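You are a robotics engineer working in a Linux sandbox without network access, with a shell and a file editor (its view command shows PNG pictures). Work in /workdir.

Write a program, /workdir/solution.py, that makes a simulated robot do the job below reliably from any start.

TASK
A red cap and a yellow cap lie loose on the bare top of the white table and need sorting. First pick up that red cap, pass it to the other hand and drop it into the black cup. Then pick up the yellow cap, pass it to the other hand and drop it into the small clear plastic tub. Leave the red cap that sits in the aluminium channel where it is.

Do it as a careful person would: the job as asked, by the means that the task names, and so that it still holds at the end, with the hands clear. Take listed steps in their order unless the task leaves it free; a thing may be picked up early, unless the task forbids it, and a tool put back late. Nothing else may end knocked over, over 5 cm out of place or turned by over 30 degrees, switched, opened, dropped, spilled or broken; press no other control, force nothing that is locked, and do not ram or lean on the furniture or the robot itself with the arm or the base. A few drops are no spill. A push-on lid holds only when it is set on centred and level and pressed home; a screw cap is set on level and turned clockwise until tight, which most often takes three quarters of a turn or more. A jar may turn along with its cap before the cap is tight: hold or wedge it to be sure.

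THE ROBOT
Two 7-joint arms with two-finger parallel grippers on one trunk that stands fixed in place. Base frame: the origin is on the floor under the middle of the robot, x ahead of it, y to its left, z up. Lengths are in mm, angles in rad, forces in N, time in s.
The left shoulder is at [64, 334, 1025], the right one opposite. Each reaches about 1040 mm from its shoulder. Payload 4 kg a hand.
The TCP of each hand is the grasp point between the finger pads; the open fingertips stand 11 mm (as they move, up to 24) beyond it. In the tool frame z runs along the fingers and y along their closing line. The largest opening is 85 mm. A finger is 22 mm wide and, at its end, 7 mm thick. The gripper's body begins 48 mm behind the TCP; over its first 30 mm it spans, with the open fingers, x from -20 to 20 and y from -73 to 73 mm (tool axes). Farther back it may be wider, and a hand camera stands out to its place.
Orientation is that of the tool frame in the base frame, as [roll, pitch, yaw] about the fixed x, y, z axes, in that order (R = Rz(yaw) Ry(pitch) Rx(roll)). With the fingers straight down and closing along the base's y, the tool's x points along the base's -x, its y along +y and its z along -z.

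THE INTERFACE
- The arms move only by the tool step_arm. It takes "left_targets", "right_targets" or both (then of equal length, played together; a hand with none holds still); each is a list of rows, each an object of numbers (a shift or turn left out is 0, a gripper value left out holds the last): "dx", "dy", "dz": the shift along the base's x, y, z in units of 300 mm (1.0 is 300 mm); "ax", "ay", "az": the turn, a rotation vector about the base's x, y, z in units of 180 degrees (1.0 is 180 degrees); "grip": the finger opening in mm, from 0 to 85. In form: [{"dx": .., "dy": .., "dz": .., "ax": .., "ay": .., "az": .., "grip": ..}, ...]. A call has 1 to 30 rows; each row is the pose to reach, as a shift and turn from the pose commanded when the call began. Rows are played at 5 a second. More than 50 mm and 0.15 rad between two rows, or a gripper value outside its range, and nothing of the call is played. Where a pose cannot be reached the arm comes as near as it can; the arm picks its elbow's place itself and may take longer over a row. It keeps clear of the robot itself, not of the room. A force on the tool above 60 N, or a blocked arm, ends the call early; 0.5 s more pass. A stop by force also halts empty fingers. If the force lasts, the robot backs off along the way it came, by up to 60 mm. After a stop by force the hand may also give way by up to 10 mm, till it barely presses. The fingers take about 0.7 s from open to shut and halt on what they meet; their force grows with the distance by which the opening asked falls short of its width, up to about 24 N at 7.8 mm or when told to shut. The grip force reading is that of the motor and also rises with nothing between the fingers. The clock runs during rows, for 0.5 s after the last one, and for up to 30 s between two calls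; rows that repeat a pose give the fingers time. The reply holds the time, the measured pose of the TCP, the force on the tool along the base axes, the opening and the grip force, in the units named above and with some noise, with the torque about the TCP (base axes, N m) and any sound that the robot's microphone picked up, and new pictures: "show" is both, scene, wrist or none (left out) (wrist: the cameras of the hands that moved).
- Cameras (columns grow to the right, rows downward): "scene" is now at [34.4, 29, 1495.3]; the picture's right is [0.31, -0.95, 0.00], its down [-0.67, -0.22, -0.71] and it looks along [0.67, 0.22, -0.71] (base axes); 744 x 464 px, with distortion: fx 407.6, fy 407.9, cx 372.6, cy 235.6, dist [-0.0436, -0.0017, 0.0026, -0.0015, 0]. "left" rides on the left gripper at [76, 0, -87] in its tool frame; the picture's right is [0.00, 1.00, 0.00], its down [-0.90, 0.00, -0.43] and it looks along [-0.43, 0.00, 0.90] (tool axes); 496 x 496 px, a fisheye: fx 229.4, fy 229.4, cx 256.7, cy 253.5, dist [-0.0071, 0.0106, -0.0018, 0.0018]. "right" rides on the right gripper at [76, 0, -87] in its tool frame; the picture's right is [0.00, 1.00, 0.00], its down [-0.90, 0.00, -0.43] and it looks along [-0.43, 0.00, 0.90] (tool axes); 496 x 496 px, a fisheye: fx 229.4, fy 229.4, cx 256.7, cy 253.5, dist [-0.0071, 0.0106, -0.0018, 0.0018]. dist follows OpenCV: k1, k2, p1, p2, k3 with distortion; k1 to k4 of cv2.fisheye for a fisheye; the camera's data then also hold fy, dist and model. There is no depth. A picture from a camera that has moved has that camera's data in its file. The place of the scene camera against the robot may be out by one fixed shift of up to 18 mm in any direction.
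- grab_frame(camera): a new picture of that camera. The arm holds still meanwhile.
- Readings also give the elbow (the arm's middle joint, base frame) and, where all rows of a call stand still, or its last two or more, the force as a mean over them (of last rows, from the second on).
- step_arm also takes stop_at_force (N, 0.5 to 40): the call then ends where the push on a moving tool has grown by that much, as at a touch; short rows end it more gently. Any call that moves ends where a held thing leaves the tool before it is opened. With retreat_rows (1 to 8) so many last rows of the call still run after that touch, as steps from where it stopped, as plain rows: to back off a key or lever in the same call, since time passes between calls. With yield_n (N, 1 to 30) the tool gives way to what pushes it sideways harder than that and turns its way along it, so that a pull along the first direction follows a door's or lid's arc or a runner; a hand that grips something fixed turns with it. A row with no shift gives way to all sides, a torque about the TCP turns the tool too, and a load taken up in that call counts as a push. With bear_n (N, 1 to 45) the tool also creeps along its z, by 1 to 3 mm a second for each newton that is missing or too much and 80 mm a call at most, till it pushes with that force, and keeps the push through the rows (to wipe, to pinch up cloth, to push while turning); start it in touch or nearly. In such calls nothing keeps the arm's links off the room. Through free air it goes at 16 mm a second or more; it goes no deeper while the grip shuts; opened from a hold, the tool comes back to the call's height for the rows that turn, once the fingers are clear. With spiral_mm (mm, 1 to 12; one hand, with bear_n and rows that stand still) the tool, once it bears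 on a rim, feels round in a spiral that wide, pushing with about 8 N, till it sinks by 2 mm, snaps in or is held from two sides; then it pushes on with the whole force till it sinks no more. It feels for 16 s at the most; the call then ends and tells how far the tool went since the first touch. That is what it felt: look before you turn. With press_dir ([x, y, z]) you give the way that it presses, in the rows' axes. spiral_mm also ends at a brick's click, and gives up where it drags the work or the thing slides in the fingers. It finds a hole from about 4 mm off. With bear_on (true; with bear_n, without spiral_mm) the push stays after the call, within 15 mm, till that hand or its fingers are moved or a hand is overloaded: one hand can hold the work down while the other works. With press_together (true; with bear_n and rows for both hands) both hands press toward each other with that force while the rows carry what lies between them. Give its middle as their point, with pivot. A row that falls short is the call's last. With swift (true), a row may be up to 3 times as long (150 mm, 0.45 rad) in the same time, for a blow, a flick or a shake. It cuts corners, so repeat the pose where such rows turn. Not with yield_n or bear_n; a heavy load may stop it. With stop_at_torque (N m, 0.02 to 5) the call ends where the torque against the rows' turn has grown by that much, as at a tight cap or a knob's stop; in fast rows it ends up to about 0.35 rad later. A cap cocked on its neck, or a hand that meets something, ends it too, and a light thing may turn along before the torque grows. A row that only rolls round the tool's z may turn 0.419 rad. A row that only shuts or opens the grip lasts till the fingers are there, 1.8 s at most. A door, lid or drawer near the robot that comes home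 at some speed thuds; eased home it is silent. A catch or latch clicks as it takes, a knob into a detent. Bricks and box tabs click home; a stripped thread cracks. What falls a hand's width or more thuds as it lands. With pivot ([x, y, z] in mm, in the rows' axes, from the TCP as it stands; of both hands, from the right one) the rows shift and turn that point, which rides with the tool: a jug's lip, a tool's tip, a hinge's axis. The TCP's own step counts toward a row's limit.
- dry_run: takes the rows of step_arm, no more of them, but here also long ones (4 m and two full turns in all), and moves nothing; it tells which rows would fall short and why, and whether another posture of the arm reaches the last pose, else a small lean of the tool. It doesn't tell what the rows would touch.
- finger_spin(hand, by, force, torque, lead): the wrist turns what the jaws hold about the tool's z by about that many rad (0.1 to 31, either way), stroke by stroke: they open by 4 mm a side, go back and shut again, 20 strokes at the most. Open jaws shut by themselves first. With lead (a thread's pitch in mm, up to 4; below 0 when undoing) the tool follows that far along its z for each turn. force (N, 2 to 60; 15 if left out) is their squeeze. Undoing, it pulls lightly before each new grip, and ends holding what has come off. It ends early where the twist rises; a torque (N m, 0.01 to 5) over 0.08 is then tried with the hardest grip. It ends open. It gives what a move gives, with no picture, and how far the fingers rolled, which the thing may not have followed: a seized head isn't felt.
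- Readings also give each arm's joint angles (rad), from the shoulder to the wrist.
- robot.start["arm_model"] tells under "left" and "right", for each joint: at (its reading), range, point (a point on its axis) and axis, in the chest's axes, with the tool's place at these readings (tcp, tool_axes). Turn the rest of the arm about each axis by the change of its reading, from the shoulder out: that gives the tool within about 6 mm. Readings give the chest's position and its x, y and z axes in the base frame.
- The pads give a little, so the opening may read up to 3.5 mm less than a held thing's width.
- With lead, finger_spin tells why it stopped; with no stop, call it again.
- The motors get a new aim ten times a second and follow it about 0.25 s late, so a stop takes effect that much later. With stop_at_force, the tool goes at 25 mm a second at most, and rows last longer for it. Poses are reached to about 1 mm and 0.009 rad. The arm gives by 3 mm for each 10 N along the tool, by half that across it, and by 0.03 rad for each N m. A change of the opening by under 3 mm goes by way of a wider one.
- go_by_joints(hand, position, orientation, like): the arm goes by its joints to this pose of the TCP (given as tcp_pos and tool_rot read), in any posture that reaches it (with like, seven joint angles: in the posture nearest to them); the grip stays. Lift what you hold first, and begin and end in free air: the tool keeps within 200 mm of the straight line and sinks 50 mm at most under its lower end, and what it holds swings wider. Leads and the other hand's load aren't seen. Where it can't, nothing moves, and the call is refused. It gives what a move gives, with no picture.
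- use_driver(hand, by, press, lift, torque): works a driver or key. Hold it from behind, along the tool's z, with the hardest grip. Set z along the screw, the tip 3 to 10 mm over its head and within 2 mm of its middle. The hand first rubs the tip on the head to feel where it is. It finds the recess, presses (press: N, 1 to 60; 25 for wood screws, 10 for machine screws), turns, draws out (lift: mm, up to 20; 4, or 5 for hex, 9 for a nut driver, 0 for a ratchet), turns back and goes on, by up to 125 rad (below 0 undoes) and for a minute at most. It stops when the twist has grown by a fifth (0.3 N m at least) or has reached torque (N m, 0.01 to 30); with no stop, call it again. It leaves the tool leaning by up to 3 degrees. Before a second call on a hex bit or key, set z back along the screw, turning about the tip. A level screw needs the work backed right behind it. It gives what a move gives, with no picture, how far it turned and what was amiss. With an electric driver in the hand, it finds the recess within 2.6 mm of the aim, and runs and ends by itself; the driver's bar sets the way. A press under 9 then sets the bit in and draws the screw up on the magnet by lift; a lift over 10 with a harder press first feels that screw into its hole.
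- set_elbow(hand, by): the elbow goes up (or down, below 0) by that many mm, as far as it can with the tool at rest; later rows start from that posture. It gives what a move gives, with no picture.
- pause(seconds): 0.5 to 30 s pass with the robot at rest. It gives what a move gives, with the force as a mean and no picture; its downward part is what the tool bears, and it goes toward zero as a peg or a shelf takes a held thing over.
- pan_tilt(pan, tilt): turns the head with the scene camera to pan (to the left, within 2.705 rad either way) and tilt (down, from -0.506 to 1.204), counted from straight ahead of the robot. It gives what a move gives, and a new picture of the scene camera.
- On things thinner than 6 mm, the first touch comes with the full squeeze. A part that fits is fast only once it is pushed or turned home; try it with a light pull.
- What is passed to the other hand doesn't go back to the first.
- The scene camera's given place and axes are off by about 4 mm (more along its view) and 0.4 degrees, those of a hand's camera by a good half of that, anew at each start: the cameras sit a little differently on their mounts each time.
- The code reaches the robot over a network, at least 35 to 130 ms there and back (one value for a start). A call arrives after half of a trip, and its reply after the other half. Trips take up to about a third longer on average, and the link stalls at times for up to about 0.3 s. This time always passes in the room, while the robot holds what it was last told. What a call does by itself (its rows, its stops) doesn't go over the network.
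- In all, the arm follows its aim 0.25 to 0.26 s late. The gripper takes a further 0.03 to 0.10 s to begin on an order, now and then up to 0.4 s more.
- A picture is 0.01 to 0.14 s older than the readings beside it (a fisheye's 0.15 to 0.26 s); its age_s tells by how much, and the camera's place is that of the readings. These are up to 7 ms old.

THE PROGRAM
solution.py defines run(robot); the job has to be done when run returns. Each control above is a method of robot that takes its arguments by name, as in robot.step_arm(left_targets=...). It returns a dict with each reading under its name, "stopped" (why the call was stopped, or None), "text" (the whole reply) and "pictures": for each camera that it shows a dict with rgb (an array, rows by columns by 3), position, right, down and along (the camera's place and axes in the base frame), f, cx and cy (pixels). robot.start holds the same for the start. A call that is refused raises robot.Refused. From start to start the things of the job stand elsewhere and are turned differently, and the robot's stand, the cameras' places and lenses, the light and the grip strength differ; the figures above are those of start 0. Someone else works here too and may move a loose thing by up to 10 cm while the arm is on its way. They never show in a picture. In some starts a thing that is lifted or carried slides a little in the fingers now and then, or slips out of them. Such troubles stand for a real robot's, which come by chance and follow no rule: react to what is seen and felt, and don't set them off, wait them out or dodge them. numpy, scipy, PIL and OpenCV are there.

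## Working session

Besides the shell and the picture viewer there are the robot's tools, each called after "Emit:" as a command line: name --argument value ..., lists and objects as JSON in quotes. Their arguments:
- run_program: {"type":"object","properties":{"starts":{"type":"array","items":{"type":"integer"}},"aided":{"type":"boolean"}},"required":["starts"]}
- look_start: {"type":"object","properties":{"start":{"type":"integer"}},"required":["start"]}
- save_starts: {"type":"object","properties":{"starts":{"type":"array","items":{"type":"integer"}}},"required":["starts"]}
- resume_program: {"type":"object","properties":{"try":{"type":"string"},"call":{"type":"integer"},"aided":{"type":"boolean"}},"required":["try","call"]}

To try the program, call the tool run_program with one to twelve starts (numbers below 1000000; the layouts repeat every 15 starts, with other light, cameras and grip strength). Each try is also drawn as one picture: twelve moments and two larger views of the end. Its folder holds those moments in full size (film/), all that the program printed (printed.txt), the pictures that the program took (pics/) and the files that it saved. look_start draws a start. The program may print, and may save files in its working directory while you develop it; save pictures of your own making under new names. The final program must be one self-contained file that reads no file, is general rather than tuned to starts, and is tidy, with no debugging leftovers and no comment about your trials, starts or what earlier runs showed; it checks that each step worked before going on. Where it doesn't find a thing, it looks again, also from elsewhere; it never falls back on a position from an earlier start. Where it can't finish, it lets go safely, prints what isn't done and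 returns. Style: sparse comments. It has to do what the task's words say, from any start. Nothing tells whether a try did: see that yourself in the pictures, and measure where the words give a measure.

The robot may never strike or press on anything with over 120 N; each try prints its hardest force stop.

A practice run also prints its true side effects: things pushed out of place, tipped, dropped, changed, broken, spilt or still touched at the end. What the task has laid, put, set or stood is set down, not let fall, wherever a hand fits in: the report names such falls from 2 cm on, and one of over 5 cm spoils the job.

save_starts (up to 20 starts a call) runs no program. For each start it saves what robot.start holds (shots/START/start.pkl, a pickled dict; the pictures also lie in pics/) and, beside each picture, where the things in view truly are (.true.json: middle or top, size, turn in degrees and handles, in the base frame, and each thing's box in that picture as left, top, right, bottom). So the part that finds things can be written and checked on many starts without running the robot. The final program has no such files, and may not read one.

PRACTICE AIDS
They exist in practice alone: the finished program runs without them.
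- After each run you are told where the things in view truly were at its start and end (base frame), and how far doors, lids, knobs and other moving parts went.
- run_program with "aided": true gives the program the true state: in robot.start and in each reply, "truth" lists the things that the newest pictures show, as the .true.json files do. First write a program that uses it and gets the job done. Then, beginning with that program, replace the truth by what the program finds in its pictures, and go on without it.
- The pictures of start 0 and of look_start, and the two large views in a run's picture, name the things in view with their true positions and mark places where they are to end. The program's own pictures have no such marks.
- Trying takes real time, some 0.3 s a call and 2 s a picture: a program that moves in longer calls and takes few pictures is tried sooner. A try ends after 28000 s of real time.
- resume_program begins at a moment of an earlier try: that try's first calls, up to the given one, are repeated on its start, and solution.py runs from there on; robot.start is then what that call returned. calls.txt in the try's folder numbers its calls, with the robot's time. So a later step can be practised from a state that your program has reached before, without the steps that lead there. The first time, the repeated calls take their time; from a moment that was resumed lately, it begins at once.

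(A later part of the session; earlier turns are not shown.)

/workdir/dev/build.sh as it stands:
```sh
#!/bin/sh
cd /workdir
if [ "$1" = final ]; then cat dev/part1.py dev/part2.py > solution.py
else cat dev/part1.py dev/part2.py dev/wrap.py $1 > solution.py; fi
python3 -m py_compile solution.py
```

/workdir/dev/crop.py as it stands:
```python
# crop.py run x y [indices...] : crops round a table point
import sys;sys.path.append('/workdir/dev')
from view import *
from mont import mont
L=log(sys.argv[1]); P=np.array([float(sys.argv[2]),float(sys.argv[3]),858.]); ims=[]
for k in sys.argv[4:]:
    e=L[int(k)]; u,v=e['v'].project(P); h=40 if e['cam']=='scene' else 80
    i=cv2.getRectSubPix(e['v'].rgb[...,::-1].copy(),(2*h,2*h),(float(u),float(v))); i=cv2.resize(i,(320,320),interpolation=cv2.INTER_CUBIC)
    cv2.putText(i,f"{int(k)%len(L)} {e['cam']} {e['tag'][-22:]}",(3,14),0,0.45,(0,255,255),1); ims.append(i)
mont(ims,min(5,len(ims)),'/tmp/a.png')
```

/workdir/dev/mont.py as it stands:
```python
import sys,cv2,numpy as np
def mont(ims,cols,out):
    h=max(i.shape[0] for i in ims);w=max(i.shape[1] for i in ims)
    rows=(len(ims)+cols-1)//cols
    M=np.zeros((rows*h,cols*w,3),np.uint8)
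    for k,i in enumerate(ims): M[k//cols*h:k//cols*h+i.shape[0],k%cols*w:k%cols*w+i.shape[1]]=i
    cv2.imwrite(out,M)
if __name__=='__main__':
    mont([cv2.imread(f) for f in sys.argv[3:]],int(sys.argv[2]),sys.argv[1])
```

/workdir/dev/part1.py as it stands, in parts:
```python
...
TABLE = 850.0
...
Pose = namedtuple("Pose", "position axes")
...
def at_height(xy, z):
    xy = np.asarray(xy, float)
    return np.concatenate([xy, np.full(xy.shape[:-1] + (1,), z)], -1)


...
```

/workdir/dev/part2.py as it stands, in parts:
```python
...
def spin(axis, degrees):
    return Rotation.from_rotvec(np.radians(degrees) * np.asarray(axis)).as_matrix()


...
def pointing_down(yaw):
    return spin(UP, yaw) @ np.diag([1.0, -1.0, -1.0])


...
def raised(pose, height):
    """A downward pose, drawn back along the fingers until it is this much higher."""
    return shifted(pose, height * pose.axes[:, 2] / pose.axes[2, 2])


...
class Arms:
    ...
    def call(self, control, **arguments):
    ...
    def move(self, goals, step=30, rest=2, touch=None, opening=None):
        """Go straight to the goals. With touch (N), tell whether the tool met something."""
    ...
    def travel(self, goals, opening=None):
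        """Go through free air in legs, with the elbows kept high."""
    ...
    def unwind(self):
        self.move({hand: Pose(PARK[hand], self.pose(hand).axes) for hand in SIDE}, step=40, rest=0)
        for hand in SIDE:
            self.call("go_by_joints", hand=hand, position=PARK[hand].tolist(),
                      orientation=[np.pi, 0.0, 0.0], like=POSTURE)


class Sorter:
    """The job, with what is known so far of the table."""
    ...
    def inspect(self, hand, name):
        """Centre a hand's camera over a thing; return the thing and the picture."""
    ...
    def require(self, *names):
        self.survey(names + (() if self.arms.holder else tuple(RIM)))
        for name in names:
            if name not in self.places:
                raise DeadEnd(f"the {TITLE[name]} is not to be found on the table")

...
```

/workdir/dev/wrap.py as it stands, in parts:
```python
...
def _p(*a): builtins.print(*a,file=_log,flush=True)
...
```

View /tmp/c.png

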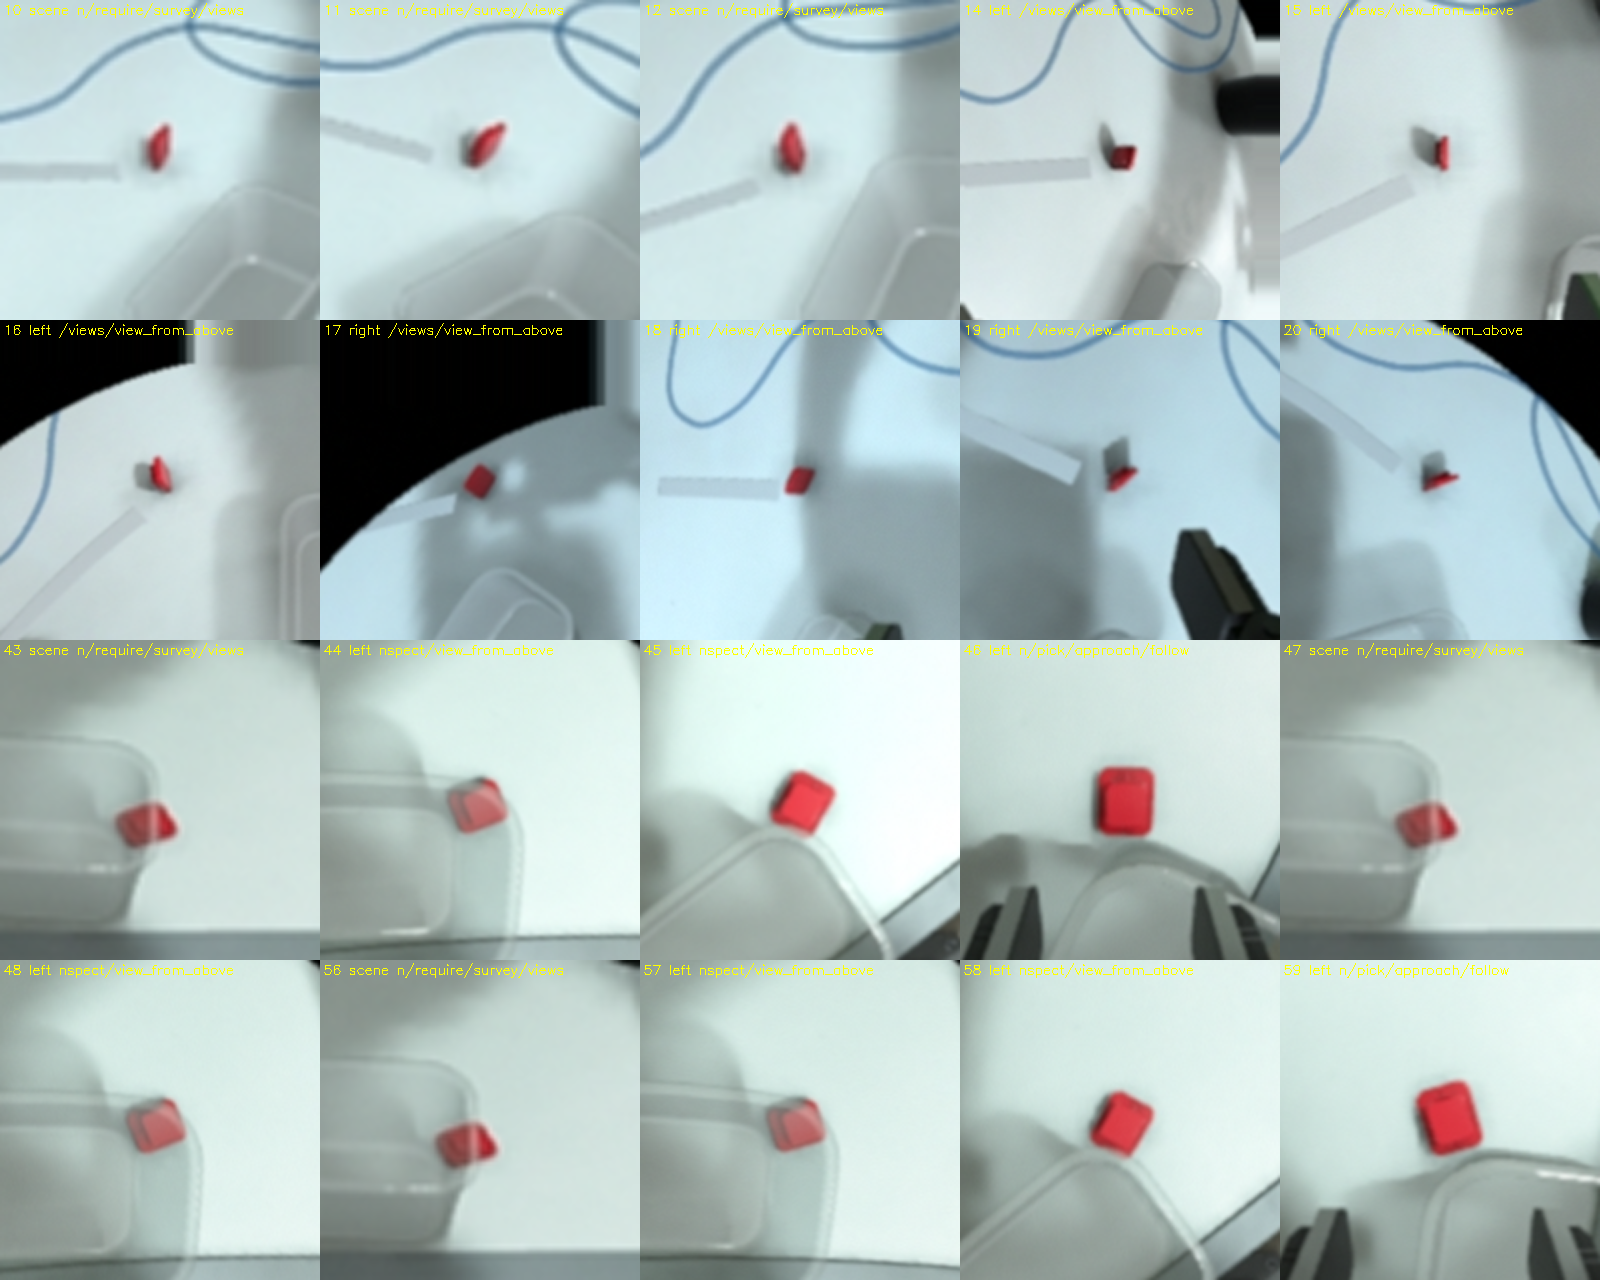

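```bash
cd /workdir && grep -n "cycle 1 " -A22 runs/010_start1/log.txt | cut -c1-170 | head -30; python3 dev/crop.py runs/010_start1 740 -28 4 5 6 7 8 9
cat > dev/e2.py <<'E'
def _run(robot):
    S=Sorter(robot); A=S.arms; A.unwind(); S.require('red')
    for force,lean,d in ((2,0,(60,0)),(4,0,(-60,0)),(3,24,(0,-60)),(3,24,(-60,0)),(3,-16,(40,40))):
        cap,_=S.inspect('left','red')
        ax=pointing_down(0)@spin([0,1,0],lean)
        low=11*abs(np.sin(np.radians(lean)))
        pose=Pose(at_height(cap.xy+np.sign(lean)*np.array([9,0]),TABLE+10+low)-23.7*ax[:,2],ax)
        A.travel({'left':raised(pose,50)},opening=0.01); A.move({'left':raised(pose,10)})
        A.move({'left':raised(pose,-8)},step=2,rest=0,touch=2)
        _p('   > FAULT touch',A.pose('left').position-pose.position)
        A.call('step_arm',left_targets=[dict(dx=d[0]/300*i/12,dy=d[1]/300*i/12) for i in range(1,13)],bear_n=force,press_dir=[0,0,-1])
        _p('   > FAULT',A.pose('left').position-pose.position,A.state['left_contact_force'],A.state['stopped'])
        A.move({'left':raised(A.pose('left'),60)})
        c2,_=S.inspect('left','red'); _p('   > FAULT cycle',force,lean,d,(c2.xy-cap.xy).round(),c2.yaw-cap.yaw)
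E
dev/build.sh dev/e2.py
```

```text
45:   > FAULT cycle 1 right red [749. -23.] tub 72
46-31 79.1 _run/pick/approach/surroundings/inspect/view_from_above/travel/move  r [519.4, -299.6, 1084.8] F [0, -1, 1] w 84.8 [0.0, 0.4, -0.0, 1.3, 0.0, 1.5, 0.4] el [210
47-32 81.7 _run/pick/approach/surroundings/inspect/view_from_above/travel/move  r [619.1, -130.3, 1009.8] F [0, 0, 0] w 84.8 [0.3, 0.7, -0.2, 0.9, 0.1, 1.5, 0.6] el [337,
48-33 pic 6 right _run/pick/approach/surroundings/inspect/view_from_above
49-   > spot ('tub', ([642.0, -92.0], 144, 0.8))
50-34 84.2 _run/pick/approach/surroundings/inspect/view_from_above/travel/move  r [703.8, -43.2, 990.3] F [0, -1, 0] w 84.8 [0.4, 0.9, -0.0, 0.6, 0.0, 1.5, -0.0] el [373,
51-35 pic 7 right _run/pick/approach/surroundings/inspect/view_from_above
52-   > spot ('red', ([743.5, -21.6], 173, np.float64(-0.31)))
53-   > plan_grasp (425, 12, 30, 53, 'ledge', 0, 'skew', -18, 'room', [64, 51, 41, 27, 6, 99])
54-36 86.9 _run/pick/approach/travel/move  r [735.3, -41.0, 950.2] F [1, 0, 0] w 52.5 [0.3, 1.1, -0.2, 0.3, 0.0, 1.5, 0.8] el [423, -222, 1213] 
55-37 pic 8 right _run/pick/approach/follow
56-   > spot ('red', ([743.4, -20.5], 173, np.float64(-0.28)))
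57-38 90.4 _run/pick/approach/move  r [740.0, -29.2, 892.6] F [1, 0, 0] w 52.5 [0.3, 1.1, -0.2, 0.4, 0.0, 1.4, 0.7] el [427, -215, 1201] 
58-39 pic 9 right _run/pick/approach/follow
59-   > spot ('red', ([743.8, -19.9], 173, np.float64(-0.33)))
60-40 93.9 _run/pick/move  r [741.7, -23.9, 872.1] F [-1, -1, 2] w 52.5 [0.3, 1.2, -0.2, 0.5, 0.0, 1.4, 0.7] el [431, -213, 1193] stopped in row 14 (right hand): the forc
61-41 95.1 _run/pick/move  r [741.8, -23.7, 875.3] F [0, 0, 0] w 52.5 [0.3, 1.2, -0.2, 0.5, 0.0, 1.4, 0.7] el [428, -212, 1193] 
62-42 97.1 _run/pick/grip  r [743.5, -24.0, 881.7] F [0, -1, 7] w 19.1 [0.3, 1.2, -0.2, 0.4, 0.0, 1.4, 0.7] el [426, -212, 1191] 
63-43 99.2 _run/pick/move  r [733.3, -40.1, 954.1] F [0, 0, 0] w 19.1 [0.3, 1.1, -0.2, 0.3, 0.0, 1.6, 0.7] el [419, -221, 1217] 
64-44 101.2 _run/pass_over/travel/move  l [515.7, 363.3, 1108.0] F [0, 0, 0] w 54.4 [-0.5, 0.4, -0.2, 1.3, -0.4, 1.6, 0.9] el [203, 420, 1413] 
65-44 101.2 _run/pass_over/travel/move  r [725.0, -9.5, 972.0] F [0, 1, -1] w 19.1 [0.1, 0.9, -0.4, 0.8, -0.3, 1.1, 0.6] el [401, -313, 1271] 
66-45 103.2 _run/pass_over/travel/move  l [606.3, 256.1, 1058.3] F [0, 0, 0] w 54.4 [-0.6, 0.7, -0.4, 1.3, -0.8, 1.4, 1.5] el [288, 491, 1338] heard: thud 
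67-45 103.2 _run/pass_over/travel/move  r [718.2, 16.4, 988.1] F [1, 0, 0] w 0.0 [-0.2, 1.1, -0.7, 1.1, -0.7, 0.9, 0.6] el [419, -392, 1239] heard: thud 
68:## cycle 1 the cap slipped out of the fingers
69-46 105.0 _run/recover/grip  r [718.5, 16.0, 987.9] F [1, 0, 0] w 38.0 [-0.2, 1.1, -0.6, 1.1, -0.7, 0.9, 0.6] el [419, -392, 1239] 
70-47 108.4 _run/recover/park/travel/move  l [513.1, 361.6, 1109.5] F [-1, 0, 0] w 85.2 [-0.5, 0.4, -0.2, 1.3, -0.4, 1.6, 0.9] el [197, 417, 1415] 
71-47 108.4 _run/recover/park/travel/move  r [567.8, -224.4, 1071.8] F [0, 0, 0] w 84.9 [-0.4, 0.5, -0.4, 1.3, -0.4, 1.3, 0.3] el [239, -403, 1400] 
72-48 111.4 _run/recover/park/travel/move  l [420.9, 470.1, 1160.3] F [0, 1, 0] w 85.2 [-0.4, 0.2, -0.1, 1.3, 0.0, 1.7, 0.4] el [127, 365, 1440] 
73-48 111.4 _run/recover/park/travel/move  r [419.9, -470.1, 1162.6] F [0, 0, -1] w 84.9 [-0.5, 0.2, -0.2, 1.3, 0.0, 1.7, 0.3] el [126, -375, 1440] 
74-50 pic 10 scene _run/require/survey/views
```

View /tmp/a.png

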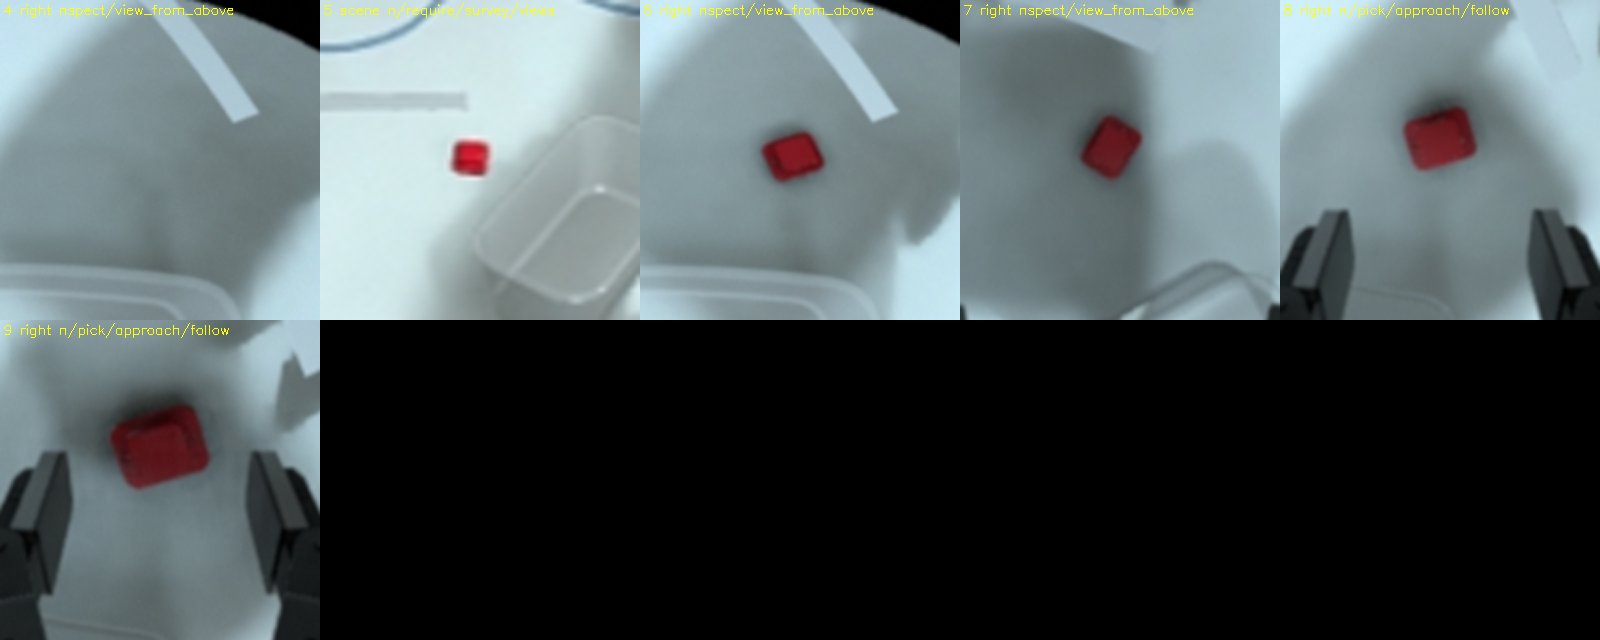

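Emit:
run_program --starts '[5]'

```text
start 5: the program ran to its end; ended at 99 s after 56 calls; force stops 0; side effects: red cap was dragged, not carried; picture: runs/011_start5/film.png
truly, at the start (base frame, mm): red plastic cap middle [665.0, 297.0, 855.0], turned 175.0 degrees; sorting cup middle [799.0, -264.0, 882.0], turned 95.0 degrees; yellow plastic cap middle [604.0, 123.0, 855.0], turned -69.0 degrees; spare parts box middle [611.0, -69.0, 880.0], turned -122.0 degrees
truly, at the end (base frame, mm): red plastic cap middle [627.0, 282.0, 855.0], turned 176.0 degrees; sorting cup middle [799.0, -264.0, 882.0], turned 95.0 degrees; yellow plastic cap middle [604.0, 123.0, 855.0], turned -69.0 degrees; spare parts box middle [611.0, -69.0, 880.0], turned -122.0 degrees; red plastic cap middle [816.0, 418.0, 857.0], turned -89.0 degrees; aluminium channel middle [816.0, 432.0, 856.0], turned -91.0 degrees; clear tape strip middle [807.0, 12.0, 850.0], turned -90.0 degrees; vacuum pen middle [953.0, 342.0, 860.0], turned 106.0 degrees
truly, parts that move: top left table drawer slides from 0 (shut) to 380 (open) mm: 0 at the start, 0 to 0 on the way, 0 at the end
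```

```bash
cd /workdir; ls; ls dev runs | head -100; cat dev/build.sh; cat dev/part1.py
```

```text
__pycache__
an.py
dev
pics
runs
shots
solution.py
start0
dev:
base.py
build.sh
crop.py
e1.py
e2.py
ev.py
ev_cont.py
mont.py
p1.py
part1.py
part2.py
show.py
stress.py
sum.py
tub.py
view.py
wrap.py

runs:
002_start0
003_start1
004_start1
005_start1
006_start0
006_start2
006_start3
006_start4
006_start5
006_start6
006_start7
007_start10
007_start11
007_start12
007_start13
007_start14
007_start8
007_start9
008_start8
009_start15
009_start16
009_start17
009_start18
009_start19
009_start20
009_start21
009_start22
010_start1
010_start5
010_start6
011_start5
#!/bin/sh
cd /workdir
if [ "$1" = final ]; then cat dev/part1.py dev/part2.py > solution.py
else cat dev/part1.py dev/part2.py dev/wrap.py $1 > solution.py; fi
python3 -m py_compile solution.py
"""Pick up each loose cap, pass it to the other hand and drop it into its container.

Lengths are in mm and angles in degrees, in the robot's base frame.
"""
from collections import namedtuple
from contextlib import suppress
from itertools import product

import cv2
import numpy as np
from scipy import fft, ndimage
from scipy.spatial.transform import Rotation

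JOBS = (("red", "cup"), ("yellow", "tub"))
TITLE = {"red": "red cap", "yellow": "yellow cap", "cup": "black cup", "tub": "clear tub"}
ATTEMPTS = 8

TABLE = 850.0
AREA = (430.0, 1100.0, -520.0, 750.0)
RIM = {"cup": TABLE + 64, "tub": TABLE + 60}
DEPTH = {"cup": 0.0, "tub": 35.0}
CAP = (15.0, 12.0, 4.0)  # half length, half width, corner radius
TUB = (79.0, 43.0, 24.0)
TUB_FLOOR = 4.0
CHANNEL = (80.0, 17.0, 2.0)
CUP_RADIUS = 32.0
FLANGE = 5.0
HUE = {"red": (-0.6, 0.3), "yellow": (0.42, 1.25)}

SIDE = {"left": 1, "right": -1}
SHOULDER = {hand: np.array([64.0, 334.0 * side, 1025.0]) for hand, side in SIDE.items()}
PARK = {hand: np.array([420.0, 470.0 * side, 1160.0]) for hand, side in SIDE.items()}
POSTURE = [-0.4, 0.3, 0.0, 1.3, 0.0, 1.55, 0.4]
WRIST = 310.0  # from the TCP back to the wrist's centre
REACH = 724.0  # from the shoulder to the wrist's centre
CLEAR = 80.0  # fingertips this far above the table pass over the cup and the tub
MEETING_HEIGHT = TABLE + 155
EMPTY, WIDEST = 4.0, 37.0  # openings between which the fingers hold a cap
UP = np.array([0.0, 0.0, 1.0])

Thing = namedtuple("Thing", "xy yaw score")
Pose = namedtuple("Pose", "position axes")
Grasp = namedtuple("Grasp", "pose yaw lean span opening")
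Hold = namedtuple("Hold", "underside lean")


class Setback(Exception):
    """A step did not work, but may on another attempt."""


class DeadEnd(Exception):
    """The job cannot go on."""


def unit(degrees):
    angle = np.radians(degrees)
    return np.stack([np.cos(angle), np.sin(angle)], -1)


def wrap(degrees, period=360):
    return (degrees + period / 2) % period - period / 2


def gap(a, b):
    return float(np.linalg.norm(np.subtract(a, b)))


def at_height(xy, z):
    xy = np.asarray(xy, float)
    return np.concatenate([xy, np.full(xy.shape[:-1] + (1,), z)], -1)


def grid(xs, ys):
    return np.stack(np.meshgrid(xs, ys), -1).reshape(-1, 2)


def turned(xy, yaw):
    return np.asarray(xy) @ unit(np.array([yaw, yaw + 90]))


def outline(shape, count=24):
    """Points, normal angles and weights along a rounded rectangle."""
    a, b, radius = shape
    angles = (np.arange(4 * count) + 0.5) * 90 / count
    parts = [(np.sign(unit(angles)) * [a - radius, b - radius] + radius * unit(angles), angles, 0.45)]
    line = np.linspace(-1, 1, 2 * count)[:, None]
    for sign in (1, -1):
        parts.append(([sign * a, 0] + line * [0, b - radius], np.zeros(len(line)), 0.125))
        parts.append(([0, sign * b] + line * [a - radius, 0], np.full(len(line), 90), 0.15))
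    return (np.vstack([p for p, _, _ in parts]), np.hstack([n for _, n, _ in parts]),
            np.hstack([np.full(len(p), w / len(p)) for p, _, w in parts]))


class View:
    """A white-balanced picture with its camera's geometry."""

    def __init__(self, picture):
        self.position = np.array(picture["position"], float)
        self.axes = np.array([picture[k] for k in ("right", "down", "along")], float)
        self.focal = np.array([picture["f"], picture.get("fy", picture["f"])])
        self.centre = np.array([picture["cx"], picture["cy"]])
        self.dist = np.array(picture["dist"], float)
        self.fisheye = picture["model"] == "fisheye"
        rgb = cv2.GaussianBlur(picture["rgb"].astype(np.float32), (0, 0), 0.6)
        grey = rgb.mean(2)
        low, high = np.percentile(grey, (78, 95))
        white = np.median(rgb[(grey >= low) & (grey <= high)], 0)
        rgb *= 200 / np.maximum(white, 1)
        red, green, blue = cv2.split(rgb)
        self.grey = rgb.mean(2)
        self.tint = (red - blue) / (np.maximum(red, blue) + 20)
        self.hue = (green - blue) / np.maximum(red - blue, 1)

    def project(self, points):
        x, y, z = np.moveaxis((points - self.position) @ self.axes.T, -1, 0)
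        k = self.dist
        if self.fisheye:
            radius = np.hypot(x, y) + 1e-9
            angle = np.arctan2(radius, z)
            scale = angle * np.polyval([*k[::-1], 1], angle ** 2) / radius
            u, v = x * scale, y * scale
        else:
            z = np.maximum(z, 0.6 * np.hypot(x, y) + 1e-9)
            x, y = x / z, y / z
            r2 = x * x + y * y
            scale = np.polyval([k[4], k[1], k[0], 1], r2)
            u = x * scale + 2 * k[2] * x * y + k[3] * (r2 + 2 * x * x)
            v = y * scale + 2 * k[3] * x * y + k[2] * (r2 + 2 * y * y)
        return np.stack([u, v], -1) * self.focal + self.centre

    def cast(self, pixels, origin, normal=UP):
        """Where the rays through these pixels meet a plane; None if any misses it."""
        matrix = np.vstack([np.c_[np.diag(self.focal), self.centre], UP])
        model = cv2.fisheye if self.fisheye else cv2
        flat = model.undistortPoints(np.asarray(pixels, float).reshape(-1, 1, 2), matrix, self.dist)
        rays = at_height(flat[:, 0], 1.0) @ self.axes
        depth = (origin - self.position) @ normal / (rays @ normal + 1e-12)
        return self.position + rays * depth[:, None] if depth.min() > 0 else None

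    def sample(self, layer, points):
        columns, rows = np.moveaxis(self.project(points), -1, 0)
        return ndimage.map_coordinates(layer, [rows, columns], order=1)

    def coloured(self, colour, level):
        low, high = HUE[colour]
        return ((self.tint > level) & (self.hue > low) & (self.hue < high)).astype(np.uint8)


def cap_shapes(view, colour, origin, axes):
    """Blobs shaped like a cap in the plane of the first two axes, best fit first."""
    normals, yaws = np.arange(0, 360, 10), np.arange(180)
    a, b, radius = CAP
    extent = np.abs(unit(normals - yaws[:, None])) @ [a - radius, b - radius] + radius
    basis = np.c_[unit(normals), np.ones(len(normals))]
    eye = (view.position - origin) @ axes
    fits = []
    for level, tolerance in ((0.5, 3.5), (0.36, 3.0), (0.25, 1.8), (0.17, 1.3), (0.11, 1.1)):
        contours, _ = cv2.findContours(view.coloured(colour, level), cv2.RETR_LIST, cv2.CHAIN_APPROX_SIMPLE)
        for contour in contours:
            hull = cv2.convexHull(contour)
            area = cv2.contourArea(hull)
            if not 25 < area < 6000 or cv2.contourArea(contour) < 0.55 * area:
                continue
            points = view.cast(hull, origin, axes[:, 2])
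            if points is None:
                continue
            flat = (points - origin) @ axes[:, :2]
            slant = (flat.mean(0) - eye[:2]) / eye[2]
            measured = (flat @ unit(normals).T).max(0) - np.abs(unit(normals) @ slant) * FLANGE / 2
            excess = (measured - extent).T
            fit = np.linalg.lstsq(basis, excess, rcond=None)[0]
            misfit = np.std(excess - basis @ fit, axis=0) + 0.4 * np.abs(fit[2] + 0.4)
            best = misfit.argmin()
            if misfit[best] < tolerance:
                fits.append(Thing(fit[:2, best], float(yaws[best]), -misfit[best]))
    distinct = []
    for fit in sorted(fits, key=lambda f: -f.score):
        if all(gap(fit.xy, other.xy) > 18 for other in distinct):
            distinct.append(fit)
    return distinct


def find_caps(view, colour):
    """Caps of this colour that have table around them."""
    caps = []
    for cap in cap_shapes(view, colour, (TABLE + FLANGE / 2) * UP, np.eye(3)):
        if not (AREA[0] < cap.xy[0] < AREA[1] and AREA[2] < cap.xy[1] < AREA[3]):
            continue
        ring = at_height(cap.xy + 30 * unit(np.arange(0, 360, 10)), TABLE)
        bare = (view.sample(view.grey, ring) > 45) & (np.abs(view.sample(view.tint, ring)) < 0.16)
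        if bare.mean() > 0.3:
            caps.append(cap)
    return caps


def channel_round(view, cap):
    """How much a short dark bar runs out from both sides of this cap."""
    yaws = np.arange(0, 360, 6)

    def brightness(along, across):
        points = cap.xy + np.array([turned(grid(along, across), yaw) for yaw in yaws])
        return np.log(view.sample(view.grey, at_height(points, TABLE + 3)).mean(1) + 10)

    near = (24, 29, 34, 39)
    bar = brightness(near, (-8, -4, 0, 4, 8))
    around = np.min([brightness(near, (33, 37)), brightness(near, (-33, -37)),
                     brightness((94, 100), (-5, 0, 5))], 0)
    contrast = (around - bar).reshape(2, -1).min(0)
    return Thing(cap.xy, float(yaws[contrast.argmax()]), float(contrast.max()))


def find_ledge(view, xy):
    """The x at which the raised strip along the table's front edge begins, if it is near xy."""
    xs = xy[0] + np.arange(-50.0, 25.0)
    ys = xy[1] + np.r_[-70:-24:2.0, 24:70:2.0]
    spots = np.stack(np.meshgrid(xs, ys, indexing="ij"), -1)
    shade = np.log(view.sample(view.grey, at_height(spots, TABLE + 1)) + 10)
    step = np.percentile(shade[3:] - shade[:-3], 35, axis=1)
    rows = np.flatnonzero(step > 0.1)
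    return float(xs[rows[-1]] + 1) if len(rows) else None


def find_cup(view, near=None, radius=0.0):
    """The best match of a dark upright cylinder against the table."""
    normals = unit(np.arange(0, 360, 10))
    shrink = (view.position[2] - RIM["cup"]) / (view.position[2] - TABLE)
    shade = np.log(view.grey + 25)

    def scores(centres, margin):
        feet = view.position[:2] + (centres - view.position[:2]) * shrink
        top = centres[:, None] + CUP_RADIUS * normals
        foot = feet[:, None] + CUP_RADIUS * shrink * normals
        edge = np.where((((foot - top) * normals).sum(-1) > 0)[..., None], foot, top)
        outer, inner = (view.sample(shade, at_height(edge + s * normals, RIM["cup"])) for s in (margin, -margin))
        return np.clip((outer - inner) / 0.7, -1, 1).mean(1)

    centres = grid(np.arange(AREA[0], AREA[1], 5), np.arange(AREA[2], AREA[3], 5))
    if near is not None:
        centres = centres[np.linalg.norm(centres - near, axis=1) < radius]
    inside = view.sample(view.grey, at_height(centres[:, None] + 20 * normals[::6], RIM["cup"]))
    centres = centres[(np.median(inside, 1) < 55) & (inside.min(1) > 0)]
    if not len(centres):
        return Thing(np.zeros(2), 0.0, 0.0)
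    coarse = scores(centres, 6)
    centres = centres[coarse.argmax()] + grid(np.arange(-9, 9.1, 0.5), np.arange(-9, 9.1, 0.5))
    fine = sum(scores(centres, margin) for margin in (1.2, 2.5, 4)) / 3
    return Thing(centres[fine.argmax()], 0.0, float(coarse.max()))


def find_tub(view, near=None, radius=0.0):
    """The best match of the tub's rim among the picture's faint colourless edges."""
    step, border = 2.0, 45
    half = np.array([175, 250] if near is None else [border + int(radius / step)] * 2)
    middle = np.array([700.0, 0.0]) if near is None else near
    xs, ys = (c + step * np.arange(-h, h) for c, h in zip(middle, half))
    points = at_height(np.stack(np.meshgrid(xs, ys, indexing="ij"), -1), RIM["tub"])
    grey = view.sample(view.grey, points)
    usable = (grey > 48) & (np.abs(view.sample(view.tint, points)) < 0.2)
    usable = cv2.erode(usable.astype(np.uint8), np.ones((7, 7)))

    def blur(layer, mm):
        return cv2.GaussianBlur(layer, (0, 0), mm / step)

    detail = np.log(grey + 10)
    detail -= blur(detail, 2.5)
    gx, gy = (cv2.Sobel(detail, cv2.CV_32F, *order) / (8 * step) for order in ((0, 1), (1, 0)))
    energy = blur(gx * gx + gy * gy, 1.5)
    direction = blur(gx * gx - gy * gy, 1.5) + 2j * blur(gx * gy, 1.5)
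    spectrum = fft.fft2(1.5 * usable * direction / (energy + 0.5 * blur(energy, 4) + 1e-6))
    rim, normals, weights = outline(TUB)
    best = Thing(middle, 0.0, -1.0)
    for yaw in range(0, 180, 4):
        template = np.zeros(grey.shape, np.complex64)
        cells = np.rint(turned(rim, yaw) / step).astype(int)
        np.add.at(template, tuple(cells.T), weights * np.exp(2j * np.radians(normals + yaw)))
        match = fft.ifft2(spectrum * fft.fft2(template).conj()).real[border:-border, border:-border]
        i, j = np.unravel_index(match.argmax(), match.shape)
        if match[i, j] > best.score:
            best = Thing(np.array([xs[i + border], ys[j + border]]), float(yaw), float(match[i, j]))
    return best
```

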